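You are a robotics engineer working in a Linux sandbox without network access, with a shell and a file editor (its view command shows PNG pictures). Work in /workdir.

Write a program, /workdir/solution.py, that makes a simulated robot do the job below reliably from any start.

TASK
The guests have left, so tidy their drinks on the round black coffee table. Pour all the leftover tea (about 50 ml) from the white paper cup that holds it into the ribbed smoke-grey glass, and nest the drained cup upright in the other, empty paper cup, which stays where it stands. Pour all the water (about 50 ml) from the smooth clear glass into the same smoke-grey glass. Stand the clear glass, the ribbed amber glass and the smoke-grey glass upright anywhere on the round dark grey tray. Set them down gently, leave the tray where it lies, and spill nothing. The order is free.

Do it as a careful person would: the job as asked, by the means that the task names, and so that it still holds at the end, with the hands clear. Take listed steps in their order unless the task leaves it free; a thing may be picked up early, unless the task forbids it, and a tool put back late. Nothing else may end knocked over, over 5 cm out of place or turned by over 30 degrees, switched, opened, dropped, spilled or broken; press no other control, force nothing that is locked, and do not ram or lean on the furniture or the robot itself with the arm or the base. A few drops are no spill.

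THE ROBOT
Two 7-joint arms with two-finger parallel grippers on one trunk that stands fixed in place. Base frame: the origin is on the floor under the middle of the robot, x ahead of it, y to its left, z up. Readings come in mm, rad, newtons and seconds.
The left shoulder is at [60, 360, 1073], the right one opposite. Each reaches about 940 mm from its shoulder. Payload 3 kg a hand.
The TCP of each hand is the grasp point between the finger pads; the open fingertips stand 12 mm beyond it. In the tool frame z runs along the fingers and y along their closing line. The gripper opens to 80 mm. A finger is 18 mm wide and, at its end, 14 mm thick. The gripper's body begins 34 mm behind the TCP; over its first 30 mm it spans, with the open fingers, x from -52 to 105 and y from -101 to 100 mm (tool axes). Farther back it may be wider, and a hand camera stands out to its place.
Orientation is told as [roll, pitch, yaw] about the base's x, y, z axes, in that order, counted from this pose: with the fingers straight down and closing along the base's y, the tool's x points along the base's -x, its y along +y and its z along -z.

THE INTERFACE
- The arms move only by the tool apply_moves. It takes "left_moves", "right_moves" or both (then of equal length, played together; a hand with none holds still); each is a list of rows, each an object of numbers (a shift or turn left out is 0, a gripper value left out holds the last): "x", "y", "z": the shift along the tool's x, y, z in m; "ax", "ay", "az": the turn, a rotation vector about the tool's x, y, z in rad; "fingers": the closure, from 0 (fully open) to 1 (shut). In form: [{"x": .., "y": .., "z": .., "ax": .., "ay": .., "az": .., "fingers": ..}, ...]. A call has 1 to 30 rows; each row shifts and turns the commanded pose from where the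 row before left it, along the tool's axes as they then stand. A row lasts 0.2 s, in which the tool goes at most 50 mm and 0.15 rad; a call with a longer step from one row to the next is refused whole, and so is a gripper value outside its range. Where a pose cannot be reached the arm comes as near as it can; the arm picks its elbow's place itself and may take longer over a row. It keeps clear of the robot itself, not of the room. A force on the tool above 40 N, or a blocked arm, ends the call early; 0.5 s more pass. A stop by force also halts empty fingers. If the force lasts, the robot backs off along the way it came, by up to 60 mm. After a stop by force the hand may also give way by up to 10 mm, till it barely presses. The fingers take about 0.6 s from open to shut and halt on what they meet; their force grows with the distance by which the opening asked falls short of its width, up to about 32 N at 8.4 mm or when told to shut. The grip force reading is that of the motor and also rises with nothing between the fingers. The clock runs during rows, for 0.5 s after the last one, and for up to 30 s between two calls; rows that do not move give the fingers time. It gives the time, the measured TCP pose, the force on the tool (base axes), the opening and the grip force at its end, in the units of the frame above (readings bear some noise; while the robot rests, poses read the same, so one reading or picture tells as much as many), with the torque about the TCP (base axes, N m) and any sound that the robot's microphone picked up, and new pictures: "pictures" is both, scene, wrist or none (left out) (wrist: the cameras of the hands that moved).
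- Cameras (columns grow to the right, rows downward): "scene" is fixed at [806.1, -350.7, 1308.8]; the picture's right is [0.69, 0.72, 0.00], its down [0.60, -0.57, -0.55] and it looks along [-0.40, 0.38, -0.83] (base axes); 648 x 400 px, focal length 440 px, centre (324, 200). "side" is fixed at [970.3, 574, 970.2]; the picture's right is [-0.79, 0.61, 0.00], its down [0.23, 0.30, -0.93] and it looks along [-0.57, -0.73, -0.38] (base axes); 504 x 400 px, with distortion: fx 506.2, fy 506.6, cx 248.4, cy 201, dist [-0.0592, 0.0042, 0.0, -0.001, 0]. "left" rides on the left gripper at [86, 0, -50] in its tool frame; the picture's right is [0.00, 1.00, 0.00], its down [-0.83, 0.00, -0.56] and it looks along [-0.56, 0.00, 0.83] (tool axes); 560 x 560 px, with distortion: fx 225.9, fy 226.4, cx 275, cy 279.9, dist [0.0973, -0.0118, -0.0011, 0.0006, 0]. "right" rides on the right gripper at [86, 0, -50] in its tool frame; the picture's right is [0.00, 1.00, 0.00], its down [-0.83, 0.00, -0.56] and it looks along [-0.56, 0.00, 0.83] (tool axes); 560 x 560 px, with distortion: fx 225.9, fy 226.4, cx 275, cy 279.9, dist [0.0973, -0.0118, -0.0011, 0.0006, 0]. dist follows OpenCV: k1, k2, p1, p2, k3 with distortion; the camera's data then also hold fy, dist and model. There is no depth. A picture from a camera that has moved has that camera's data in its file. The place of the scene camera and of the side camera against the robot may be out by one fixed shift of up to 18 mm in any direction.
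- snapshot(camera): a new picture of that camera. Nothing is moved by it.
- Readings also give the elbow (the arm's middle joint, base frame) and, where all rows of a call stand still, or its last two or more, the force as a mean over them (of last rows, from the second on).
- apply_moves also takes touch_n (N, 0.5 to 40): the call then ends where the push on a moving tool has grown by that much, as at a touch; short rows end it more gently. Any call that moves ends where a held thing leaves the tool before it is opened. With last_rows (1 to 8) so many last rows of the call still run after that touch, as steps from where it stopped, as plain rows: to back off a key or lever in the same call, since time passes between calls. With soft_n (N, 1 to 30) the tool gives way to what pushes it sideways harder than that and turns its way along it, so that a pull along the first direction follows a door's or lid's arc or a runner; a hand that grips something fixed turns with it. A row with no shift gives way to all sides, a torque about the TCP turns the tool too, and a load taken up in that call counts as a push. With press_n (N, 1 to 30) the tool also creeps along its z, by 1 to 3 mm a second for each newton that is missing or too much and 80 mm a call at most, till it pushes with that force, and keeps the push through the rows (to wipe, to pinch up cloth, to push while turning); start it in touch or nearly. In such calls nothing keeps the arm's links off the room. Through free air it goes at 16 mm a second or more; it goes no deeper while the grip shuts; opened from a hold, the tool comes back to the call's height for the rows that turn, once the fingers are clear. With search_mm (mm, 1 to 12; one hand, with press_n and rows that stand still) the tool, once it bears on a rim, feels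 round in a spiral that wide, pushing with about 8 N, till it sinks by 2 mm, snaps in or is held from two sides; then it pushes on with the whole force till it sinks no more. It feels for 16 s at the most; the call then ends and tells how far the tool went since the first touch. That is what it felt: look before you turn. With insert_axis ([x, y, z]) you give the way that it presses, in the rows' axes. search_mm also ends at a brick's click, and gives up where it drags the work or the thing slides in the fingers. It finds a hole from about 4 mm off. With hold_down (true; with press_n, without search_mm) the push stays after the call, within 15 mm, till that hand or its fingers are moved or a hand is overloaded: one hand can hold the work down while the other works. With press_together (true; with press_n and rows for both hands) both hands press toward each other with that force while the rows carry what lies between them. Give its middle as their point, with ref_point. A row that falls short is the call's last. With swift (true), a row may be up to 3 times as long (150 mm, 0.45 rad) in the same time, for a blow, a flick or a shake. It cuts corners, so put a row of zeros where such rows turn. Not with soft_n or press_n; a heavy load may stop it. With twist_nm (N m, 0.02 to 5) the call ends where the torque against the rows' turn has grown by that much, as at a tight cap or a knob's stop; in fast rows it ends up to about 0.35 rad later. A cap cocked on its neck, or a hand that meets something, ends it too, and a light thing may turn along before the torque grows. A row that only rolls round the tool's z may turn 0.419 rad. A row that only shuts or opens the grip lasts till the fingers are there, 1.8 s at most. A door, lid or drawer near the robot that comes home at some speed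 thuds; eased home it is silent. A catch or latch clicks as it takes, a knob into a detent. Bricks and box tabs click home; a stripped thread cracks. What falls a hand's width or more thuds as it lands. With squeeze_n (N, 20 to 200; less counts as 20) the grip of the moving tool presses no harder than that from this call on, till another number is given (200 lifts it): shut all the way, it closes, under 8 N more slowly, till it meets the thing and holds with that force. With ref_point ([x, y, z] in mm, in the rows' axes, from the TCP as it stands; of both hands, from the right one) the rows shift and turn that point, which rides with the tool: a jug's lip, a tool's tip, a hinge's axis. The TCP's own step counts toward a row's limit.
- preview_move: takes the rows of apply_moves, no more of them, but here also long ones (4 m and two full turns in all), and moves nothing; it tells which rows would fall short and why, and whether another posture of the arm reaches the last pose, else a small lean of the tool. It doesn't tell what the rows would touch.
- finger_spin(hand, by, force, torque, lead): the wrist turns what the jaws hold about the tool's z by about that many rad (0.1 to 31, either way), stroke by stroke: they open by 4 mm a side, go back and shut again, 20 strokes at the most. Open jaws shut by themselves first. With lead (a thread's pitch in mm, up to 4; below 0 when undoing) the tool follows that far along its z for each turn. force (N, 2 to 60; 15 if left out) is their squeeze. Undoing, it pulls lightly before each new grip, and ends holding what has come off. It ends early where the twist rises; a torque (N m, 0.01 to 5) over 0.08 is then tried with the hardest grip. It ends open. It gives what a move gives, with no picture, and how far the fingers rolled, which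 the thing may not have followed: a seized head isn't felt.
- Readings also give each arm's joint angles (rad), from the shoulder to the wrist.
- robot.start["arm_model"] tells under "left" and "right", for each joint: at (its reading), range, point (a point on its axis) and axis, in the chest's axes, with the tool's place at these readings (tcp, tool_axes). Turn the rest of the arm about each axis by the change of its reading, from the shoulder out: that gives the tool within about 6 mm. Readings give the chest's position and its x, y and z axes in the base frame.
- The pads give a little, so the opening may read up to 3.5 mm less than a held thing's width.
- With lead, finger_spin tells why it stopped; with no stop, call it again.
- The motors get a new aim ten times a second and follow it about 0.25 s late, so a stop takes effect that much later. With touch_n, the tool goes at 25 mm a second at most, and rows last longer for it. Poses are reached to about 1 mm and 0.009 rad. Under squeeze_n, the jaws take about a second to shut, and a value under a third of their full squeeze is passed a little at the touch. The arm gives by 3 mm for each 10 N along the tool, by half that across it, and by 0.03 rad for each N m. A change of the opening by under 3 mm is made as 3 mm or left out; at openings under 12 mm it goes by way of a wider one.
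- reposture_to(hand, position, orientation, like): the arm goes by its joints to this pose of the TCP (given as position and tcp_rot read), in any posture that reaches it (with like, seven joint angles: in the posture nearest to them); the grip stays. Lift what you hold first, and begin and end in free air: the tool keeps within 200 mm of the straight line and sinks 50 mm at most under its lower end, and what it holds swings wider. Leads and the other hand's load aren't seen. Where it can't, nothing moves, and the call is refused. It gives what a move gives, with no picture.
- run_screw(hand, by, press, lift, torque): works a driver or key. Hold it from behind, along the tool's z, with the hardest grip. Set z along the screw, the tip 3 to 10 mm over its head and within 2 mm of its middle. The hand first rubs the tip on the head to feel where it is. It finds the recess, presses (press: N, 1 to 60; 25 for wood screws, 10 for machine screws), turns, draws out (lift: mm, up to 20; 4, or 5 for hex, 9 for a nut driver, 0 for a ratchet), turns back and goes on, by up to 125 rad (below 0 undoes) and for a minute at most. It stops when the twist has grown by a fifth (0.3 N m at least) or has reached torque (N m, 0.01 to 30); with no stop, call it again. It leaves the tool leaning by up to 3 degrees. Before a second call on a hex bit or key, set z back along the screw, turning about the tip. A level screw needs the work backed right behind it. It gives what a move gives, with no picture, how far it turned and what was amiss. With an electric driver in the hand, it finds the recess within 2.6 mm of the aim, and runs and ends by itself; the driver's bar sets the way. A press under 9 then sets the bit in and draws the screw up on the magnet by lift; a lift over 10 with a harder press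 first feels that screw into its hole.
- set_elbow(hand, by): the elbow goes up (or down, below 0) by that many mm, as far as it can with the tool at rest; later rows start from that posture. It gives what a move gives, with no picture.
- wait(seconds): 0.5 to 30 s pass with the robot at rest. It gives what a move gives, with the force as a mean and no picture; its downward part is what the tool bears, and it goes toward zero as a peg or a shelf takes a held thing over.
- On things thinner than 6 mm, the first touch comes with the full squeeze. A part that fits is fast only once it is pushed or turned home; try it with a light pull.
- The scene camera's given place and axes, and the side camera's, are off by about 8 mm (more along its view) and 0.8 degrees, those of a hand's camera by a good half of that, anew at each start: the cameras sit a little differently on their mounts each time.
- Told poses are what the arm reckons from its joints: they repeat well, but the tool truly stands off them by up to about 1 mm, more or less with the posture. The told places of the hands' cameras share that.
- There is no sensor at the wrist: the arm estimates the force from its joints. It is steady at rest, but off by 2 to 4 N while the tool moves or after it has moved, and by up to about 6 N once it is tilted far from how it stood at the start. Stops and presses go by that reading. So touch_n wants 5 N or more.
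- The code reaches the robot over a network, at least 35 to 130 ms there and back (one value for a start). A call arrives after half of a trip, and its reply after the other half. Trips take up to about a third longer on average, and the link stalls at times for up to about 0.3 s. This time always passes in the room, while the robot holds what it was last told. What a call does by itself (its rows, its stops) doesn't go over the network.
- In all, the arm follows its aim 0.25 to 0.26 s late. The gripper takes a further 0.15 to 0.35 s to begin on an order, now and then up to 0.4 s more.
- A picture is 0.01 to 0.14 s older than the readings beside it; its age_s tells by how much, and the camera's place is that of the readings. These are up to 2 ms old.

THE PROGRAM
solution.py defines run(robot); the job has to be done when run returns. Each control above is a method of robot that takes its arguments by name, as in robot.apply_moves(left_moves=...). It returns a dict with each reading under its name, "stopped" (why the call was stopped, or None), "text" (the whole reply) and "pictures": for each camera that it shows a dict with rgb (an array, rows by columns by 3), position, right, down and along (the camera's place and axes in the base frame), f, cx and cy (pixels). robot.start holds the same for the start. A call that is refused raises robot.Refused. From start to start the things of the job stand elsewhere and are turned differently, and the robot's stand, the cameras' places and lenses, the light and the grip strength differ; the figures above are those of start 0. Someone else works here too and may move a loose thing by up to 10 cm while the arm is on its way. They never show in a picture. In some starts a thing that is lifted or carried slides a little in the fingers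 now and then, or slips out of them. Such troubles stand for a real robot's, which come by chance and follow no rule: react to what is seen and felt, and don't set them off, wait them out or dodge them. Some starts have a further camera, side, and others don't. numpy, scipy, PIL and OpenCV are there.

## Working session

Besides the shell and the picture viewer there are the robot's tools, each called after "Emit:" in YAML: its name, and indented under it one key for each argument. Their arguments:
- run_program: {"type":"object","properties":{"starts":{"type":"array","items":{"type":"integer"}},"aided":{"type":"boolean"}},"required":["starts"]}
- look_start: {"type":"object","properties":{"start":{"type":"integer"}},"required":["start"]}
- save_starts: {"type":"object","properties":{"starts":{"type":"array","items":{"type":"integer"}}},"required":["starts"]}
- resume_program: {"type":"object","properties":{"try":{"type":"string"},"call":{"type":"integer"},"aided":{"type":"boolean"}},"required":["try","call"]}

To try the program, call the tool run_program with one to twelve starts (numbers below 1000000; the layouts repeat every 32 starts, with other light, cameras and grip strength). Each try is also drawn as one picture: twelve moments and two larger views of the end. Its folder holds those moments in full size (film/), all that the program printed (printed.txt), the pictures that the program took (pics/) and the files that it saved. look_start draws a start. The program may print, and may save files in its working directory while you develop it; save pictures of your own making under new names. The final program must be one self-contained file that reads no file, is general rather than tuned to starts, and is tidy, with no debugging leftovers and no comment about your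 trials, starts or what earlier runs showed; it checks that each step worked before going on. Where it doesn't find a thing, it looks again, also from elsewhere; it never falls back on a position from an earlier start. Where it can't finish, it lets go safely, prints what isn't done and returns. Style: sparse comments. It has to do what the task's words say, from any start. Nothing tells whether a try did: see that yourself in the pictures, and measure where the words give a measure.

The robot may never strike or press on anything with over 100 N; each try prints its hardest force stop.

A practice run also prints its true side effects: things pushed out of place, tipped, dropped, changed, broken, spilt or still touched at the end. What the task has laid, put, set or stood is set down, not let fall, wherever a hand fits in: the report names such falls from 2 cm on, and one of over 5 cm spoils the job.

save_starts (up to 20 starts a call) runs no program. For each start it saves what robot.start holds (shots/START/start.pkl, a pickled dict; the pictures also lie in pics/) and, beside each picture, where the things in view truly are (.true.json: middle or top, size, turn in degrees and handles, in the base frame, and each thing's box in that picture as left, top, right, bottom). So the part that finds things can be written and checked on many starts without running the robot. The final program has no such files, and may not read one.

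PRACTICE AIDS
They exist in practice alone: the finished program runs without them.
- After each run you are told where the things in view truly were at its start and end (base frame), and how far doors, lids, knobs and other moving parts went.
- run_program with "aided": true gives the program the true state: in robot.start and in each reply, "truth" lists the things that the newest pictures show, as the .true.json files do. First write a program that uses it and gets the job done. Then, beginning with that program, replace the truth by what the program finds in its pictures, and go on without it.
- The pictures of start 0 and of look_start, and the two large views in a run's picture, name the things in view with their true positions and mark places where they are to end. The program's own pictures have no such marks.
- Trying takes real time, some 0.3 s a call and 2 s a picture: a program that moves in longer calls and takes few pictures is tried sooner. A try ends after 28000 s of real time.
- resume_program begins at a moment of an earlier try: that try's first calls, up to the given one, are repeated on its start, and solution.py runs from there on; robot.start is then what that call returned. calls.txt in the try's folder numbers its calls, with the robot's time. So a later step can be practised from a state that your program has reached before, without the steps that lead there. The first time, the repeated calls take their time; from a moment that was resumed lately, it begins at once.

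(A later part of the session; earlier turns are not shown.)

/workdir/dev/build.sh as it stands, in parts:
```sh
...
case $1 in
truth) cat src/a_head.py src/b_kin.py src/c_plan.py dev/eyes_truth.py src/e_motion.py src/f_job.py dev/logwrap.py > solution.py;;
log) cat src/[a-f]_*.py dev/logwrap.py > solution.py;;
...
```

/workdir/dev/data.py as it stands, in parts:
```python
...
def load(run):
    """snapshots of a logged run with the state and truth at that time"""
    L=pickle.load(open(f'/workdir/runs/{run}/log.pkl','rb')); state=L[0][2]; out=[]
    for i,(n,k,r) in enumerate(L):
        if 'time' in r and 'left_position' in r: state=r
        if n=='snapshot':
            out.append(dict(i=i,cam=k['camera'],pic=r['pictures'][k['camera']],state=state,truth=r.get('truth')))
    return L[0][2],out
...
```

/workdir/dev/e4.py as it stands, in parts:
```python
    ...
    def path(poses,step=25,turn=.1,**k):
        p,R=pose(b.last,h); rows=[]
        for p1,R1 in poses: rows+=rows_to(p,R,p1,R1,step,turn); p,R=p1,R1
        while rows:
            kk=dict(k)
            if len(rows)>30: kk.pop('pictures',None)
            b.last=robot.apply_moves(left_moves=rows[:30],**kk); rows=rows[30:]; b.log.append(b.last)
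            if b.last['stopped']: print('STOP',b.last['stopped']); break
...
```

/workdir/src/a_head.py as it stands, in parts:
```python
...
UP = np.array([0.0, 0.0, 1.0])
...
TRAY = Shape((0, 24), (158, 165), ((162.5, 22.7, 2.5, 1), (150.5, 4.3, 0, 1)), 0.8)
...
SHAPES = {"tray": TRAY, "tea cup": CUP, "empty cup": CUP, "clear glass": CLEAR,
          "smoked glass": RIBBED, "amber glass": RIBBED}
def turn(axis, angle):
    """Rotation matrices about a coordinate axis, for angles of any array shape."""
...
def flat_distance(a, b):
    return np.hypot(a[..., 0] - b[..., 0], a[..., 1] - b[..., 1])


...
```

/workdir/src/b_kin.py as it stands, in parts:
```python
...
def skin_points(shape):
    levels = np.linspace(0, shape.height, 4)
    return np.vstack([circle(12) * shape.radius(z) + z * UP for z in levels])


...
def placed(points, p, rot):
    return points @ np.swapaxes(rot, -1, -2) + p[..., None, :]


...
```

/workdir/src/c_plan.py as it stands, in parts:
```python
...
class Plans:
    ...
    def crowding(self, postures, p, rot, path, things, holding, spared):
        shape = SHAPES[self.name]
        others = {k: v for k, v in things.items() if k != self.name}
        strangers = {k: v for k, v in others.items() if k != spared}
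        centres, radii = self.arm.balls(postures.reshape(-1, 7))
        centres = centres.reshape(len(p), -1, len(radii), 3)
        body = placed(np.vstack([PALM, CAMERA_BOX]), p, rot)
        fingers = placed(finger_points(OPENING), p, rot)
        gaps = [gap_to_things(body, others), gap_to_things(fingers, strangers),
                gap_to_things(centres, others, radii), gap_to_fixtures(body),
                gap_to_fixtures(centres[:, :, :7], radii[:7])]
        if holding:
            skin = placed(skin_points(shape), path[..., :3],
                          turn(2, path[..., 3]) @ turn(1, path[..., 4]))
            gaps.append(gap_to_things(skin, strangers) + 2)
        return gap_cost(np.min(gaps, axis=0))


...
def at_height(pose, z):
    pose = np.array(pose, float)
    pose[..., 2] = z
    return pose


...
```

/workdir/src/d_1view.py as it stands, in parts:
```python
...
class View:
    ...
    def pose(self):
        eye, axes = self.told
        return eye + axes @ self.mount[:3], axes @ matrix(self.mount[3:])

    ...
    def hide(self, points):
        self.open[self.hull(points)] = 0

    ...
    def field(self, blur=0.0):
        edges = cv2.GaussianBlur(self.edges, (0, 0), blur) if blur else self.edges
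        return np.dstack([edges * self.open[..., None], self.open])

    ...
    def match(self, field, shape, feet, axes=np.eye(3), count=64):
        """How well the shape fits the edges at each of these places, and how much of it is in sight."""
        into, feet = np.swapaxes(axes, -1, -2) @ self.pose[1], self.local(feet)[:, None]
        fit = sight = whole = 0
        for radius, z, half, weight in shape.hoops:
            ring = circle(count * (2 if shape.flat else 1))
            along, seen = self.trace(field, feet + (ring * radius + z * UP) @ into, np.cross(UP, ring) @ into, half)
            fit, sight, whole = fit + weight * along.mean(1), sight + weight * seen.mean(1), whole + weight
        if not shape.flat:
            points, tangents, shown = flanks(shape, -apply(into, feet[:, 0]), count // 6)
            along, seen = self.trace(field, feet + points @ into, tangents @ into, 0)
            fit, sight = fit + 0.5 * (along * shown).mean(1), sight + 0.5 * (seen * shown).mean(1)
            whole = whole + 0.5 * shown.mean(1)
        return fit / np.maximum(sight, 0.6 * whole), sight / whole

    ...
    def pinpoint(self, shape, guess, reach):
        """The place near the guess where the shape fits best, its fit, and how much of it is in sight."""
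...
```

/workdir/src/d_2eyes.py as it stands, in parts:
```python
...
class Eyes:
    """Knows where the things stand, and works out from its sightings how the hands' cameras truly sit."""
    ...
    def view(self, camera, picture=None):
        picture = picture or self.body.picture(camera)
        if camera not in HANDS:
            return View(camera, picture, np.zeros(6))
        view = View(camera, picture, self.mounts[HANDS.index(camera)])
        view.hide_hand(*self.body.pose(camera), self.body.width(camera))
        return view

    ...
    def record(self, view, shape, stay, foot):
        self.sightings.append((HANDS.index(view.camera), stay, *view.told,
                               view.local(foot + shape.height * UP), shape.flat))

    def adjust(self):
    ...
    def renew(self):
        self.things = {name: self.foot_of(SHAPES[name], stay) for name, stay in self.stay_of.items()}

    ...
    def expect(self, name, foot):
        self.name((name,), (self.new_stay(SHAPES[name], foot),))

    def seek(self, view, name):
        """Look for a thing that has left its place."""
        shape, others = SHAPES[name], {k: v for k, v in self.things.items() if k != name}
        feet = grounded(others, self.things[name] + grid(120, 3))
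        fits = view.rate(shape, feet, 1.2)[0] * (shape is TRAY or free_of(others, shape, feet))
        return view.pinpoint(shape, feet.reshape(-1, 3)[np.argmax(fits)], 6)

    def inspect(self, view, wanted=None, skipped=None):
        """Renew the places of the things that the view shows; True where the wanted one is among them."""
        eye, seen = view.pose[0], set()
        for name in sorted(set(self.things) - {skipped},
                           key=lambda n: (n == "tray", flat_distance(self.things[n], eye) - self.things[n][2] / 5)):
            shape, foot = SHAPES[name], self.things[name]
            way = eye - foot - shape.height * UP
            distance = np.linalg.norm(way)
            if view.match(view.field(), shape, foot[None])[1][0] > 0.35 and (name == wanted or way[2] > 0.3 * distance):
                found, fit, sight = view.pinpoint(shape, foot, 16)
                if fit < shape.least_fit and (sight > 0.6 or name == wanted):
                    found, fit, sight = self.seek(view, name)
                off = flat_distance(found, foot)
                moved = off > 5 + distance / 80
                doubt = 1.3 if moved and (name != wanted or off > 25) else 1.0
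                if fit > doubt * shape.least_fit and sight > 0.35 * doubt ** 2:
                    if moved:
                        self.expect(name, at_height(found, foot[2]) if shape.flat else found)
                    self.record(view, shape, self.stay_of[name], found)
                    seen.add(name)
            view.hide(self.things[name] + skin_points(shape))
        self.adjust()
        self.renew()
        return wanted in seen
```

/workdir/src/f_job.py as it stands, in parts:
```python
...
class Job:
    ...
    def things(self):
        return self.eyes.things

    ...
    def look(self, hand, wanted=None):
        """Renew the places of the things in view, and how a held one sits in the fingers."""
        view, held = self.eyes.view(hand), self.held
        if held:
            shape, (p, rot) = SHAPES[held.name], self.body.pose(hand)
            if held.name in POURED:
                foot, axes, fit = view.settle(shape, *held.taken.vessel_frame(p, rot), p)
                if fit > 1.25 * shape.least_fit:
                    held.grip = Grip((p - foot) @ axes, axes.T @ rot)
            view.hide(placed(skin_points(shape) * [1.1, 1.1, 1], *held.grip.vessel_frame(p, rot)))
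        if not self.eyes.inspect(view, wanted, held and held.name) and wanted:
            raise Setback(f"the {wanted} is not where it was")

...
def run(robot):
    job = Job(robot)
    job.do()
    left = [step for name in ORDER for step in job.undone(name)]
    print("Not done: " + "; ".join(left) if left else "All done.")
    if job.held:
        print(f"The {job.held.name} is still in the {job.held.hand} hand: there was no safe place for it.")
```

```bash
cd /workdir && python3 - <<'E'
s=open('src/d_1view.py').read()
s=s.replace("        return fit / np.maximum(sight, 0.6 * whole), sight / whole","        return fit / np.maximum(sight, whole * (0.3 if shape is TRAY else 0.6)), sight / whole")
open('src/d_1view.py','w').write(s)
s=open('src/d_2eyes.py').read()
a=s.index("    def inspect(")
s=s[:a]+'''    def follow(self, view, name, wanted):
        """Look for one thing where it was, and around there if need be; True where it shows."""
        shape, foot = SHAPES[name], self.things[name]
        way = view.pose[0] - foot - shape.height * UP
        distance = np.linalg.norm(way)
        keen = wanted or shape is TRAY
        if not keen and (way[2] < 0.3 * distance or view.match(view.field(), shape, foot[None])[1][0] < 0.35):
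            return False
        found, fit, sight = view.pinpoint(shape, foot, 16)
        if fit < shape.least_fit and (keen or sight > 0.6):
            found, fit, sight = self.seek(view, name)
        off = flat_distance(found, foot)
        moved = off > 5 + distance / 80 + 5 * (sight < 0.35)
        surprising = moved and (off > 25 or not wanted)
        if fit < shape.least_fit * (1.3 if surprising else 1):
            return False
        if moved:
            self.expect(name, at_height(found, foot[2]) if shape is TRAY else found)
        if sight > 0.35:
            self.record(view, shape, self.stay_of[name], found)
        return True

    def inspect(self, view, wanted=None, held=None):
        """Renew the places of the things in a view, the nearest first as they hide the others."""
        eye, seen = view.pose[0], set()
        for name in sorted(set(self.things) - {held},
                           key=lambda n: (n == "tray", flat_distance(self.things[n], eye) - self.things[n][2] / 5)):
            if self.follow(view, name, name == wanted):
                seen.add(name)
            view.hide(self.things[name] + skin_points(SHAPES[name]))
        self.adjust()
        self.renew()
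        return seen
'''
open('src/d_2eyes.py','w').write(s)
s=open('src/f_job.py').read()
s=s.replace('''        if not self.eyes.inspect(view, wanted, held and held.name) and wanted:
''','''        seen = self.eyes.inspect(view, wanted, held and held.name)
        if wanted and wanted not in seen:
''')
open('src/f_job.py','w').write(s)
s=open('src/c_plan.py').read()
s=s.replace('''            skin = placed(skin_points(shape), path[..., :3],
                          turn(2, path[..., 3]) @ turn(1, path[..., 4]))
''','''            ahead = path[:, 1:]
            skin = placed(skin_points(shape), ahead[..., :3], turn(2, ahead[..., 3]) @ turn(1, ahead[..., 4]))
''')
open('src/c_plan.py','w').write(s)
E
cat > dev/replay.py <<'E'
# run the present Job against the logged replies, to see whether it would have made the same calls
import sys, pickle, glob, time
for f in sorted(glob.glob('/workdir/src/[a-f]_*.py')): exec(compile(open(f).read(),f,'exec'))
class Diverged(BaseException): pass
class Fake:
    class Refused(Exception): pass
    def __init__(s,L): s.L=L; s.start=L[0][2]; s.i=0
    def __getattr__(s,name):
        def call(**k):
            s.i+=1
            if s.i>=len(s.L) or s.L[s.i][0]!=name: raise Diverged(f'{s.i} {name} vs {s.L[s.i][0] if s.i<len(s.L) else None}')
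            r=s.L[s.i][2]
            if name=='apply_moves':
                h=next(x for x in k if x.endswith('_moves'))
                if h not in s.L[s.i][1]: raise Diverged(f'{s.i} other hand')
            return r
        return call
F={}
_f=Eyes.follow
def follow(s,view,name,wanted):
    old=s.things[name]; n=len(s.stays); ok=_f(s,view,name,wanted)
    if len(s.stays)>n: print('   moved',s.body.robot.i,name,wanted,round(flat_distance(old,s.things[name]),1))
    if wanted: F.setdefault(SHAPES[name],[]).append(view.pinpoint(SHAPES[name],s.things[name],6)[1]/SHAPES[name].least_fit)
    return ok
Eyes.follow=follow
for r in sys.argv[1:]:
    R=Fake(pickle.load(open(f'/workdir/runs/{r}/log.pkl','rb'))); print(r,end=' ')
    try: run(R)
    except Diverged as e: print('diverged',e)
for k,v in F.items(): print(k.height,len(v),np.sort(v)[:6].round(2))
E
cd dev; export OMP_NUM_THREADS=1; (python3 replay.py 023_start12{8,9} 023_start13{0,1,5,6} 022_start10{0,1} > o1.txt 2>&1 &  python3 replay.py 023_start13{7,8,9} 023_start14{0,1,2} 022_start1{02,21} > o2.txt 2>&1; wait); cat o1.txt o2.txt
```

```text
023_start128 clear glass: the clear glass is not between the fingers
All done.
023_start129 All done.
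023_start130    moved 107 tea cup False 12.0
All done.
023_start131 All done.
023_start135 All done.
023_start136 All done.
022_start100 All done.
022_start101 All done.
122 80 [1.44 1.52 1.59 1.64 1.65 1.65]
78 40 [1.39 1.5  1.64 1.66 1.67 1.72]
118 35 [1.53 1.73 1.91 1.95 2.03 2.04]
023_start137 All done.
023_start138 All done.
023_start139 All done.
023_start140 All done.
023_start141 All done.
023_start142 All done.
022_start102 All done.
022_start121 All done.
122 80 [1.39 1.54 1.57 1.62 1.66 1.7 ]
78 40 [1.77 1.78 1.82 1.92 1.93 1.98]
118 32 [1.67 1.81 1.82 1.84 1.97 1.99]
```

```bash
cd /workdir && ls && wc -l src/*.py && cat dev/build.sh && cat src/a_head.py src/b_kin.py
```

```text
__pycache__
dev
pics
runs
shots
show_truth.py
solution.py
src
src_bak1
start0
  124 src/a_head.py
  159 src/b_kin.py
  206 src/c_plan.py
  152 src/d_1view.py
  220 src/d_2eyes.py
  103 src/e_motion.py
  415 src/f_job.py
 1379 total
#!/bin/bash
cd /workdir
case $1 in
truth) cat src/a_head.py src/b_kin.py src/c_plan.py dev/eyes_truth.py src/e_motion.py src/f_job.py dev/logwrap.py > solution.py;;
log) cat src/[a-f]_*.py dev/logwrap.py > solution.py;;
final) cat src/[a-f]_*.py > solution.py;;
esac
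python3 -m py_compile solution.py
"""Pour two drinks into the smoked glass, nest the paper cups, stand the glasses on the tray.

Lengths are in mm, angles in rad, places in the robot's base frame.
"""
from dataclasses import dataclass, field, replace

import cv2
import numpy as np
from scipy import ndimage
from scipy.optimize import least_squares
from scipy.spatial.transform import Rotation

HANDS = ("left", "right")
UP = np.array([0.0, 0.0, 1.0])
FINGERS_DOWN = np.diag([-1.0, 1.0, -1.0])
TABLE_Z = 425.0
TRAY_FLOOR = 4.0
TRAY_INNER = 143.0
NEST_RISE = 29.5


@dataclass(frozen=True, eq=False)
class Shape:
    """A body of revolution: its outer radii at heights over its foot, the hoops that show on it
    (radius, height, half width, weight), how well those must fit a picture, and the wall under its rim."""
    heights: tuple
    radii: tuple
    hoops: tuple
    least_fit: float
    wall_radius: float = 0.0
    flare: float = 0.0

    @property
    def height(self):
        return self.heights[-1]

    @property
    def rim(self):
        return self.radii[-1]

    @property
    def flat(self):
        return self.rim > self.height

    def radius(self, z):
        return np.interp(z, self.heights, self.radii)


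RIBS = tuple((r, z, 0.6, 0.3) for r, z in ((46.3, 100), (46.3, 86), (44.5, 71.5), (42, 57.5)))
CUP = Shape((0, 78), (23.6, 33.2), ((35, 77.5, 0, 1),), 0.8, 27.2, np.radians(6))
CLEAR = Shape((0, 35, 50, 80, 100, 118), (28, 33.5, 35.5, 36.8, 36.8, 35.6),
              ((34.7, 117.2, 1.2, 1),), 0.65, 34.0)
RIBBED = Shape((0, 30, 70, 85, 100, 122), (28, 34.5, 44, 46, 46.4, 44.8),
               ((43.5, 121, 1.2, 1),) + RIBS, 0.5, 43.7)
TRAY = Shape((0, 24), (158, 165), ((162.5, 22.7, 2.5, 1), (150.5, 4.3, 0, 1)), 0.8)
TABLE = Shape((0, 0), (252, 252), ((252, -1, 0, 1),), 0.6)
SHAPES = {"tray": TRAY, "tea cup": CUP, "empty cup": CUP, "clear glass": CLEAR,
          "smoked glass": RIBBED, "amber glass": RIBBED}


def turn(axis, angle):
    """Rotation matrices about a coordinate axis, for angles of any array shape."""
    angle = np.asarray(angle, float)
    i, j = (axis + 1) % 3, (axis + 2) % 3
    m = np.zeros(angle.shape + (3, 3))
    m[..., axis, axis] = 1
    m[..., i, i] = m[..., j, j] = np.cos(angle)
    m[..., j, i] = np.sin(angle)
    m[..., i, j] = -m[..., j, i]
    return m


def apply(m, v):
    return (m @ np.asarray(v, float)[..., None])[..., 0]


def rotvec(m):
    return Rotation.from_matrix(m).as_rotvec()


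def matrix(v):
    return Rotation.from_rotvec(v).as_matrix()


def wrap(angle):
    return (angle + np.pi) % (2 * np.pi) - np.pi


def bearing(v):
    return np.arctan2(v[..., 1], v[..., 0])


def flat_distance(a, b):
    return np.hypot(a[..., 0] - b[..., 0], a[..., 1] - b[..., 1])


def spokes(angles):
    return np.stack([np.cos(angles), np.sin(angles), np.zeros_like(angles)], -1)


def circle(n):
    return spokes(np.arange(n) * 2 * np.pi / n)


def combinations(*axes):
    return [g.ravel() for g in np.meshgrid(*axes, indexing="ij")]


def grid(reach, step):
    """Level offsets, in rows and columns about zero."""
    marks = np.arange(-round(reach / step), round(reach / step) + 1) * step
    return np.dstack(np.meshgrid(marks, marks, 0.0, indexing="ij"))


def tool_turn(heading, lean):
    """Tool axes with the fingers leaning from straight down toward a heading."""
    return turn(2, heading) @ turn(1, -np.asarray(lean)) @ FINGERS_DOWN


def tool_pose(reply, hand):
    rpy = Rotation.from_euler("xyz", reply[hand + "_tcp_rot"]).as_matrix()
    return np.array(reply[hand + "_position"], float), rpy @ FINGERS_DOWN


# ---------------------------------------------------------------- kinematics

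class Arm:
    """Kinematics of one arm, for many postures at once."""

    def __init__(self, start, hand):
        model = start["arm_model"][hand]
        chest, origin = np.array(start["chest axes"]).T, np.array(start["chest position"])
        self.hand = hand
        self.zero = np.array(model["at"])
        self.low, self.high = np.array(model["range"]).T
        self.points = np.array(model["point"]) @ chest.T + origin
        axes = np.array(model["axis"]) @ chest.T
        self.axes = axes / np.linalg.norm(axes, axis=1, keepdims=True)
        self.skew = np.cross(np.eye(3), self.axes[:, None])
        self.tcp = chest @ model["tcp"] + origin
        self.tool = matrix(rotvec(chest @ np.array(model["tool_axes"]).T))
        self.shoulder = self.points[0]
        self.side = np.sign(self.shoulder[1])

    def forward(self, q):
        """TCP, tool axes, and the joints' points and axes."""
        d = (q - self.zero)[..., None, None]
        steps = np.eye(3) + np.sin(d) * self.skew + (1 - np.cos(d)) * (self.skew @ self.skew)
        links = np.diff(np.vstack([self.points, self.tcp]), axis=0)
        points, axes = np.empty((2,) + q.shape + (3,))
        p, rot = self.points[0], np.eye(3)
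        for i in range(7):
            rot = rot @ steps[:, i]
            points[:, i], axes[:, i] = p, rot @ self.axes[i]
            p = p + rot @ links[i]
        return p, rot @ self.tool, points, axes

    def step(self, q, p, rot):
        """Toward a pose by the least joint motion, as the arm itself chooses it."""
        now, now_rot, points, axes = self.forward(q)
        error = np.hstack([(p - now) / 1000, np.cross(now_rot, rot, axis=1).sum(2) / 2])
        jac = np.concatenate([np.cross(axes, now[:, None] - points) / 1000, axes], 2)
        dq = least_motion(jac, error)
        pinned = (q >= self.high) & (dq > 0) | (q <= self.low) & (dq < 0)
        some = pinned.any(1)
        dq[some] = least_motion(jac[some] * ~pinned[some, :, None], error[some])
        return np.clip(q + dq / np.maximum(1, np.abs(dq).max(1, keepdims=True) / 0.5), self.low, self.high)

    def reaches(self, q, p, rot):
        now, now_rot = self.forward(q)[:2]
        return (np.linalg.norm(now - p, axis=1) < 2) & (np.abs(now_rot - rot).max((1, 2)) < 0.02)

    def solve(self, p, rot, swivel):
        """Elbow-up postures for poses, with the elbow swung aside by about `swivel`."""
        q = np.tile([0, 0.9, 0, 1.9, 0, 0.5, 0], (len(p), 1))
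        q[:, 0] = (bearing(p - 207 * rot[:, :, 2] - self.shoulder) - 0.8 * swivel) * self.axes[0, 2]
        q[:, 2] = swivel * self.axes[0, 2]
        gap = self.forward(q)[1].transpose(0, 2, 1) @ rot
        sense = self.axes[6] @ self.tool[:, 2]
        roll = sense * np.arctan2(gap[:, 1, 0] - gap[:, 0, 1], gap[:, 0, 0] + gap[:, 1, 1])
        middle = (self.low[6] + self.high[6]) / 2
        q[:, 6] = middle + wrap(roll - middle)
        for _ in range(12):
            q = self.step(q, p, rot)
        return q, self.reaches(q, p, rot)

    def follow(self, q, p, rot):
        """Postures along paths of poses (paths by steps) and the strain of each path."""
        postures = np.repeat(q[:, None], p.shape[1], 1)
        live = np.arange(len(q))
        for k in range(p.shape[1]):
            for _ in range(3):
                q = self.step(q, p[live, k], rot[live, k])
            postures[live, k] = q
            good = self.reaches(q, p[live, k], rot[live, k]) & (q[:, 3] > 0.55)
            live, q = live[good], q[good]
        moves = np.abs(np.diff(postures, axis=1)).max(2, initial=0)
        slack = self.slack(postures).min(1)
        strain = 2 * shortfall(slack, 0.35) + 4 * shortfall(slack, 0.05) + 0.1 * moves.sum(1)
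        strain += 3 * shortfall(postures[..., 3].min(1) - 0.45, 0.6)
        strain += 5 * np.maximum(moves.max(1, initial=0) - 0.35, 0)
        strain[~np.isin(np.arange(len(strain)), live)] = np.inf
        return postures, strain

    def slack(self, q):
        return np.minimum(q - self.low, self.high - q).min(-1)

    def balls(self, q):
        """Centres and radii of balls that cover the wrist and the forearm."""
        p, rot, points, axes = self.forward(q)
        elbow, wrist, z = points[:, 3], points[:, 5], rot[:, :, 2]
        centres = [p - 125 * z, p - 175 * z, p - 225 * z, wrist,
                   wrist + 75 * axes[:, 5], wrist - 75 * axes[:, 5]]
        centres += [wrist + s * (elbow - wrist) for s in (0.25, 0.5, 0.75, 1)]
        return np.stack(centres, 1), np.array([62, 50, 50, 58, 54, 54, 85, 70, 70, 85.0])


def least_motion(jac, error):
    return apply(jac, np.linalg.solve(jac.transpose(0, 2, 1) @ jac + 1e-4 * np.eye(6), error[..., None])[..., 0])


def shortfall(value, ample):
    """0 from `ample` on, rising to 1 where nothing is left."""
    return np.clip(1 - value / ample, 0, None) ** 2


# ---------------------------------------------------------------- collisions

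PALM = np.array([(x, y, z) for x, z in ((21, -34), (0, -34), (-21, -34), (32, -60), (-32, -60))
                 for y in np.linspace(-102, 102, 11)])
CAMERA_BOX = np.array([(x, y, z) for x, z in ((72, -38), (97, -33), (107, -62), (60, -75))
                       for y in (-16, 0, 16)])


def finger_points(opening):
    return np.array([(x, side * (opening / 2 + y), z) for x in (-10, 10) for side in (-1, 1)
                     for y, z in ((0, 12), (14, 12), (17, -10), (26, -30))])


def skin_points(shape):
    levels = np.linspace(0, shape.height, 4)
    return np.vstack([circle(12) * shape.radius(z) + z * UP for z in levels])


def box_gap(a, b):
    return np.hypot(np.maximum(a, 0), np.maximum(b, 0)) + np.minimum(np.maximum(a, b), 0)


def gap_to_things(points, things, radii=0.0):
    """Least distance from each path's points to the standing things."""
    radii = np.broadcast_to(radii, points.shape[:-1])
    gaps = np.full(points.shape[:-1], 99.0)
    low = points[..., 2] - radii < TABLE_Z + 160
    near = points[low]
    least = np.full(len(near), 199.0)
    for name, foot in things.items():
        shape = SHAPES[name]
        rho, z = flat_distance(near, foot), near[:, 2] - foot[2]
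        aside = rho - shape.radius(z)
        if shape is TRAY:
            aside = np.maximum(aside, TRAY_INNER - rho)
        least = np.minimum(least, box_gap(aside, z - shape.height))
    gaps[low] = least - radii[low]
    return gaps.reshape(len(points), -1).min(1)


def gap_to_fixtures(points, radii=0.0):
    """Least distance from each path's points to the table and the robot's own stand."""
    x, y, z = np.moveaxis(points, -1, 0)
    plate = box_gap(box_gap(x - 170, np.abs(y) - 505), np.abs(z - 710) - 35)
    pillars = box_gap(np.hypot(x - 60, np.abs(y) - 360) - 95, np.abs(z - 910) - 200)
    gaps = np.minimum(z - TABLE_Z - TRAY_FLOOR, np.minimum(plate, pillars) - 15) - radii
    return gaps.reshape(len(points), -1).min(1)


def placed(points, p, rot):
    return points @ np.swapaxes(rot, -1, -2) + p[..., None, :]


def gap_cost(gap, least=4.0, ample=22.0):
    return np.where(gap < least, np.inf, 4 * shortfall(gap - least, ample - least))
```

```bash
cd /workdir && cat src/c_plan.py src/d_1view.py
```

```text
# ---------------------------------------------------------------- planning
#
# A path is a run of vessel poses (foot x, y, z, heading, tilt toward the heading).
# The grip, which is the tool's pose in the vessel's frame, turns it into tool poses.

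HOVER = 85.0
OPENING = 30.0
OVER_ALL = TABLE_Z + 155
LEANS = np.radians([0, 14, 27])
FULL_TILT = np.radians(106)
HEADINGS = np.radians(np.arange(0, 360, 15))
SWIVELS = np.array([-0.7, 0.0, 0.7])


@dataclass
class Grip:
    p: np.ndarray
    rot: np.ndarray

    def __getitem__(self, i):
        return Grip(self.p[i], self.rot[i])

    @property
    def lean(self):
        return np.arcsin(self.rot[..., 0, 2])

    def tool_poses(self, path):
        rot = turn(2, path[..., 3]) @ turn(1, path[..., 4])
        return path[..., :3] + apply(rot, self.p), rot @ self.rot

    def vessel_frame(self, p, rot):
        axes = rot @ self.rot.T
        return p - axes @ self.p, axes

    def vessel_pose(self, p, rot):
        foot, axes = self.vessel_frame(p, rot)
        heading = bearing(axes[:, 1]) - np.pi / 2
        return np.r_[foot, heading, np.arctan2(axes[:, 2] @ spokes(heading), axes[2, 2])]


@dataclass
class Plans:
    """Rival plans for one arm and one vessel; every array has a row for each."""
    arm: Arm
    name: str
    grip: Grip
    pose: np.ndarray
    q: np.ndarray
    cost: np.ndarray
    parts: dict = field(default_factory=dict)

    def __len__(self):
        return len(self.cost)

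    def __getitem__(self, i):
        return replace(self, grip=self.grip[i], pose=self.pose[i], q=self.q[i], cost=self.cost[i],
                       parts={k: v[i] for k, v in self.parts.items()})

    def best(self, count, kinds=None):
        """The cheapest plans, and of each kind only one."""
        order = np.argsort(self.cost)
        if kinds is not None:
            order = order[np.sort(np.unique(kinds[order], axis=0, return_index=True)[1])]
        return self[order[:count]]

    def best_of_each_lean(self, count, kinds=None):
        ranked = self.best(len(self), kinds)
        same = np.isclose(ranked.grip.lean[:, None], ranked.grip.lean)
        return ranked[np.tril(same).sum(1) <= count]

    def within_reach(self, pose):
        p, rot = self.grip.tool_poses(pose)
        return self[np.linalg.norm(p - 207 * rot[:, :, 2] - self.arm.shoulder, axis=1) < 785]

    def extended(self, part, path, things, holding=True, spared=None):
        """These plans, each followed by its path, less those that strain or collide."""
        p, rot = self.grip[:, None].tool_poses(path)
        postures, strain = self.arm.follow(self.q, p, rot)
        earlier = {k: v for k, v in self.parts.items() if k != part}
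        plans = replace(self, pose=path[:, -1], q=postures[:, -1], cost=self.cost + strain,
                        parts={**earlier, part: path})
        live = np.flatnonzero(np.isfinite(plans.cost))
        if len(live):
            plans.cost[live] += self.crowding(postures[live], p[live], rot[live], path[live],
                                              things, holding, spared)
        return plans[np.isfinite(plans.cost)]

    def crowding(self, postures, p, rot, path, things, holding, spared):
        shape = SHAPES[self.name]
        others = {k: v for k, v in things.items() if k != self.name}
        strangers = {k: v for k, v in others.items() if k != spared}
        centres, radii = self.arm.balls(postures.reshape(-1, 7))
        centres = centres.reshape(len(p), -1, len(radii), 3)
        body = placed(np.vstack([PALM, CAMERA_BOX]), p, rot)
        fingers = placed(finger_points(OPENING), p, rot)
        gaps = [gap_to_things(body, others), gap_to_things(fingers, strangers),
                gap_to_things(centres, others, radii), gap_to_fixtures(body),
                gap_to_fixtures(centres[:, :, :7], radii[:7])]
        if holding:
            ahead = path[:, 1:]
            skin = placed(skin_points(shape), ahead[..., :3], turn(2, ahead[..., 3]) @ turn(1, ahead[..., 4]))
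            gaps.append(gap_to_things(skin, strangers) + 2)
        return gap_cost(np.min(gaps, axis=0))


def grips_for(shape):
    """Pinches of the wall: ribbed glasses are wider than the jaws, and a paper cup would crush."""
    lean, side = combinations(LEANS, [-1, 1])
    depth = np.minimum(34 * np.cos(lean) - 21 * np.sin(lean) - 7, 15 if shape is CUP else 19)
    p = np.c_[0 * lean, shape.wall_radius * side, shape.height - depth]
    return Grip(p, turn(0, -side * shape.flare) @ tool_turn(0, lean)), 3.5 * lean


def line(a, b, steps):
    return a[:, None] + (b - a)[:, None] * np.linspace(0, 1, steps + 1)[:, None]


def at_height(pose, z):
    pose = np.array(pose, float)
    pose[..., 2] = z
    return pose


def upright(foot, heading):
    return np.c_[np.broadcast_to(foot, (len(heading), 3)), heading, 0 * heading]


def carry_path(start, end, z):
    """Up to a height, across, and down again."""
    a, b = at_height(start, np.maximum(z, start[:, 2])), at_height(end, np.maximum(z, end[:, 2]))
    return np.hstack([line(start, a, 3), line(a, b, 11)[:, 1:], line(b, end, 3)[:, 1:]])


def beside(pose, grip):
    """Aside from a pose, so that the hand's camera sees past the vessel to what is under it."""
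    offset = -np.sign(grip.p[:, 1:2]) * 90 * spokes(pose[:, 3] + np.pi / 2)
    return at_height(pose + np.c_[offset, 0 * offset[:, :2]], OVER_ALL)


def pour_path(shape, receiver, heading, lean):
    """From upright to drained, with the lip over the glass, and wall and palm clear of its rim."""
    tilt = np.linspace(0, FULL_TILT - shape.flare, 13)
    slope = np.minimum(tilt + np.arctan((shape.rim - shape.radius(40)) / (shape.height - 40)), 1.45)
    for_wall = 17 + np.minimum((shape.height + 8) * np.cos(tilt), 44 / np.tan(slope + 1e-3))
    for_palm = 21 + 34 * np.maximum(tilt - lean[:, None] - 1.35, 0)
    lip = (RIBBED.height + np.maximum(for_wall, for_palm))[..., None] * UP - [10, 0, 0]
    foot = lip - turn(1, tilt) @ np.array([shape.rim, 0, shape.height])
    feet = receiver + apply(turn(2, heading)[:, None], foot)
    return np.dstack([feet, *np.meshgrid(heading, tilt, indexing="ij")])


def plan_pick(arm, name, things):
    grips, costs = grips_for(SHAPES[name])
    kind, heading, swivel = combinations(np.arange(len(costs)), HEADINGS, SWIVELS)
    pose = upright(things[name], heading)
    hover = at_height(pose, pose[:, 2] + HOVER)
    q, reached = arm.solve(*grips[kind].tool_poses(hover), swivel)
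    plans = Plans(arm, name, grips[kind], hover, q, costs[kind] + 0.2 * np.abs(swivel), {"posture": q})
    return plans[reached].extended("reach", line(hover, pose, 4)[reached], things, holding=False)


def plan_pour(plans, things):
    index, swing = combinations(np.arange(len(plans)), np.radians(np.arange(-160, 161, 20)))
    plans = plans[index]
    plans.parts["pour"] = pour_path(SHAPES[plans.name], things["smoked glass"],
                                    plans.pose[:, 3] + swing, plans.grip.lean)
    plans = plans.within_reach(plans.parts["pour"][:, -1])
    look = beside(plans.parts["pour"][:, 0], plans.grip)
    plans = plans.extended("bring", carry_path(plans.pose, look, OVER_ALL), things)
    plans = plans.extended("close in", line(plans.pose, plans.parts["pour"][:, 0], 2), things)
    plans = plans.extended("pour", plans.parts["pour"], things)
    return plans.extended("right", plans.parts["pour"][:, ::-1], things)


def plan_nest(plans, things):
    index, swing = combinations(np.arange(len(plans)), np.radians(np.arange(-150, 151, 15)))
    plans = plans[index]
    end = upright(things["empty cup"] + NEST_RISE * UP, plans.pose[:, 3] + swing)
    plans.parts["lower"] = line(at_height(end, OVER_ALL), end, 5)
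    plans = plans.within_reach(end)
    look = beside(plans.parts["lower"][:, 0], plans.grip)
    plans = plans.extended("carry", carry_path(plans.pose, look, OVER_ALL), things)
    plans = plans.extended("over", line(plans.pose, plans.parts["lower"][:, 0], 2), things)
    return plan_release(plans, things, "empty cup")


def plan_stand(plans, things, spots, spot_costs=0.0):
    """Stand the vessel at one of the spots, by a low way if one is free."""
    swings = np.radians(np.arange(-150, 151, 30 if len(spots) > 1 else 15))
    index, spot, swing, high = combinations(np.arange(len(plans)), np.arange(len(spots)), swings, [0, 1])
    plans = plans[index]
    plans.cost += np.broadcast_to(spot_costs, len(spots))[spot] + 0.6 * high
    end = upright(spots[spot], plans.pose[:, 3] + swing)
    over = at_height(end, TABLE_Z + TRAY.height + 22)
    plans.parts["carry"] = carry_path(plans.pose, over, np.where(high, OVER_ALL, over[:, 2]))
    plans.parts["lower"] = line(over, end, 3)
    plans = plans.within_reach(end)
    return plan_release(plans.extended("carry", plans.parts["carry"], things), things)


def plan_release(plans, things, spared=None):
    plans = plans.extended("lower", plans.parts["lower"], things, spared=spared)
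    leave = line(plans.pose, at_height(plans.pose, plans.pose[:, 2] + HOVER), 3)
    return plans.extended("leave", leave, things, holding=False, spared=spared)


# ---------------------------------------------------------------- pictures

def flanks(shape, eyes, count):
    """Points and tangents of the two side outlines, and whether they show, for eyes in the shape's frame."""
    z = np.repeat(np.linspace(0.12, 0.88, count), 2) * shape.height
    radius, slope = shape.radius(z), (shape.radius(z + 5) - shape.radius(z - 5)) / 10
    cos = (radius + slope * (eyes[:, 2:] - z)) / (np.hypot(eyes[:, :1], eyes[:, 1:2]) + 1e-6)
    out = spokes(bearing(eyes)[:, None] + np.tile([-1, 1], count) * np.arccos(np.clip(cos, -1, 1)))
    return out * radius[:, None] + z[:, None] * UP, out * slope[:, None] + UP, np.abs(cos) < 0.85


class View:
    """A picture freed of lens distortion, with its edges and the part of it that the hand leaves open."""

    def __init__(self, camera, picture, mount):
        self.camera = camera
        self.focal = np.array([picture["f"], picture.get("fy", picture["f"])])
        self.centre = np.array([picture["cx"], picture["cy"]])
        self.told = np.array(picture["position"]), np.array([picture[k] for k in ("right", "down", "along")]).T
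        self.mount = mount
        lens = np.vstack([np.c_[np.diag(self.focal), self.centre], UP])
        size = picture["rgb"].shape[1::-1]
        source, _ = cv2.initUndistortRectifyMap(lens, np.array(picture.get("dist", np.zeros(5))), None,
                                                lens, size, cv2.CV_32FC2)
        self.rgb = cv2.remap(picture["rgb"].astype(np.float32), source, None, cv2.INTER_CUBIC,
                             borderMode=cv2.BORDER_REPLICATE)
        self.open = ((source > 2) & (source < np.array(size) - 3)).all(2).astype(np.float32)
        soft = cv2.GaussianBlur(self.rgb, (0, 0), 0.6)
        gx, gy = cv2.Scharr(soft, -1, 1, 0) / 32, cv2.Scharr(soft, -1, 0, 1) / 32
        energy = (gx * gx + gy * gy).sum(2)
        around = cv2.GaussianBlur(energy, (0, 0), 2) + 3 * np.median(energy) + 0.5
        # Edge directions by their doubled angle, so that it doesn't matter which side is lighter.
        self.edges = np.dstack([(gx * gx - gy * gy).sum(2), 2 * (gx * gy).sum(2)]) / around[..., None]

    @property
    def pose(self):
        eye, axes = self.told
        return eye + axes @ self.mount[:3], axes @ matrix(self.mount[3:])

    def local(self, points):
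        eye, axes = self.pose
        return (points - eye) @ axes

    def pixels(self, points):
        seen = self.local(points)
        return np.clip(seen[..., :2] / np.maximum(seen[..., 2:], 1) * self.focal + self.centre, -3000, 3000)

    def hull(self, points):
        mask = np.zeros(self.open.shape, np.uint8)
        return cv2.fillConvexPoly(mask, cv2.convexHull(self.pixels(points).astype(np.int32)), 1) > 0

    def hide(self, points):
        self.open[self.hull(points)] = 0

    def hide_hand(self, p, rot, width):
        for side in (-1, 1):
            self.hide(placed(np.array([(x, side * (width / 2 + y), z) for x in (-13, 13)
                                       for y, z in ((-2, 14), (16, 14), (-2, -40), (32, -30))]), p, rot))
        self.open[int(self.pixels(p + rot @ [22, 0, -32])[1]):] = 0

    def field(self, blur=0.0):
        edges = cv2.GaussianBlur(self.edges, (0, 0), blur) if blur else self.edges
        return np.dstack([edges * self.open[..., None], self.open])

    def trace(self, field, points, tangents, half):
        """How well edges run along curves given in the camera's frame, and where those are in sight."""
        x, y, z = np.moveaxis(points.astype(np.float32), -1, 0)
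        tx, ty, tz = np.moveaxis(tangents.astype(np.float32), -1, 0)
        (fx, fy), (cx, cy) = self.focal.tolist(), self.centre.tolist()
        near = 1 / np.maximum(z, 1)
        x, y = x * near, y * near
        nx, ny = y * tz - ty, tx - x * tz
        length = np.sqrt(nx * nx + ny * ny) + 1e-6
        nx, ny = nx / length, ny / length
        apart = np.maximum(half * fx * near, 0.9) if half else 0
        found = np.mean([cv2.remap(field, x * fx + cx + s * apart * nx, y * fy + cy + s * apart * ny,
                                   cv2.INTER_LINEAR) for s in ((-1, 1) if half else (0,))], axis=0)
        ahead = z > 20
        return (found[..., 0] * (nx * nx - ny * ny) + found[..., 1] * 2 * nx * ny) * ahead, found[..., 2] * ahead

    def match(self, field, shape, feet, axes=np.eye(3), count=64):
        """How well the shape fits the edges at each of these places, and how much of it is in sight."""
        into, feet = np.swapaxes(axes, -1, -2) @ self.pose[1], self.local(feet)[:, None]
        fit = sight = whole = 0
        for radius, z, half, weight in shape.hoops:
            ring = circle(count * (2 if shape.flat else 1))
            along, seen = self.trace(field, feet + (ring * radius + z * UP) @ into, np.cross(UP, ring) @ into, half)
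            fit, sight, whole = fit + weight * along.mean(1), sight + weight * seen.mean(1), whole + weight
        if not shape.flat:
            points, tangents, shown = flanks(shape, -apply(into, feet[:, 0]), count // 6)
            along, seen = self.trace(field, feet + points @ into, tangents @ into, 0)
            fit, sight = fit + 0.5 * (along * shown).mean(1), sight + 0.5 * (seen * shown).mean(1)
            whole = whole + 0.5 * shown.mean(1)
        return fit / np.maximum(sight, whole * (0.3 if shape is TRAY else 0.6)), sight / whole

    def rate(self, shape, feet, blur):
        """Fit and sight for a grid of places."""
        field = self.field(blur)
        parts = np.array_split(feet.reshape(-1, 3), feet.size // 3000 + 1)
        return np.hstack([self.match(field, shape, part, count=36) for part in parts]).reshape(2, *feet.shape[:-1])

    def pinpoint(self, shape, guess, reach):
        """The place near the guess where the shape fits best, its fit, and how much of it is in sight."""
        pixel = np.linalg.norm(self.local(guess + shape.height * UP)) / self.focal[0]
        step = max(pixel, reach / 14)
        feet = guess + grid(reach, step)
        fits = self.rate(shape, feet, 0.7 * step / pixel)[0]
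        summits = np.where(fits == ndimage.maximum_filter(fits, 3), fits, -9)
        feet = feet.reshape(-1, 3)[np.argsort(-summits, axis=None)[:3]]
        field = self.field()
        for span in (step, step / 2, step / 4):
            # A wide ring tells its distance by its size as well.
            depths = np.array([-3, 0, 3] if shape.flat else [0]) * span
            ray = (guess - self.pose[0]) / np.linalg.norm(guess - self.pose[0])
            tried = (feet[:, None, None] + depths[:, None, None] * ray + grid(span, span).reshape(-1, 3)).reshape(-1, 3)
            fits, sight = self.match(field, shape, tried)
            best = np.argmax(fits)
            feet = tried[[best]]
        return feet[0], fits[best], sight[best]

    def settle(self, shape, foot, axes, pivot):
        """The pose of a vessel that may have slid along its axis or swung about the pivot since it was taken."""
        def poses(changes):
            swung = axes @ matrix(np.c_[np.radians(changes[:, 3:]), 0 * changes[:, 0]])
            return pivot + apply(swung, (foot - pivot) @ axes + changes[:, :3]), swung

        changes = np.array(combinations([0], [0], np.arange(-20, 5, 1.0), [0], np.arange(-14, 15, 1.0))).T
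        best = changes[np.argmax(self.match(self.field(2), shape, *poses(changes), count=36)[0])]
        neighbours = np.array(combinations(*[[-1, 0, 1]] * 5)).T
        for step, blur in ((0.8, 1.2), (0.8, 1.2), (0.4, 0), (0.4, 0)):
            changes = best + step * neighbours
            fits = self.match(self.field(blur), shape, *poses(changes))[0]
            i = np.argmax(fits - 0.008 * (changes[:, [0, 1, 3]] ** 2).sum(1))
            best = changes[i]
        feet, swung = poses(best[None])
        return feet[0], swung[0], fits[i]

    def colours(self, points):
        return self.rgb[self.hull(points) & (self.open > 0)]

    def redness(self, foot, axes=np.eye(3)):
        """The share of a cup's mouth that is filled by the colour of tea."""
        colours = self.colours(placed(circle(16) * 30 + CUP.height * UP, foot, axes))
        if len(colours) < 40:
            return 0.0
        shades = colours / (np.percentile(colours, 90, axis=0) + 1)
        return np.mean(shades[:, 0] > 1.6 * shades[:, 1] + 0.03)

    def blueness(self, foot):
        """How much blue a ribbed glass lets through; amber takes most of it."""
        colours = self.colours(foot + skin_points(RIBBED))
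        return np.median(colours[:, 2] / (colours[:, :2].mean(1) + 3)) if len(colours) > 200 else np.nan
```

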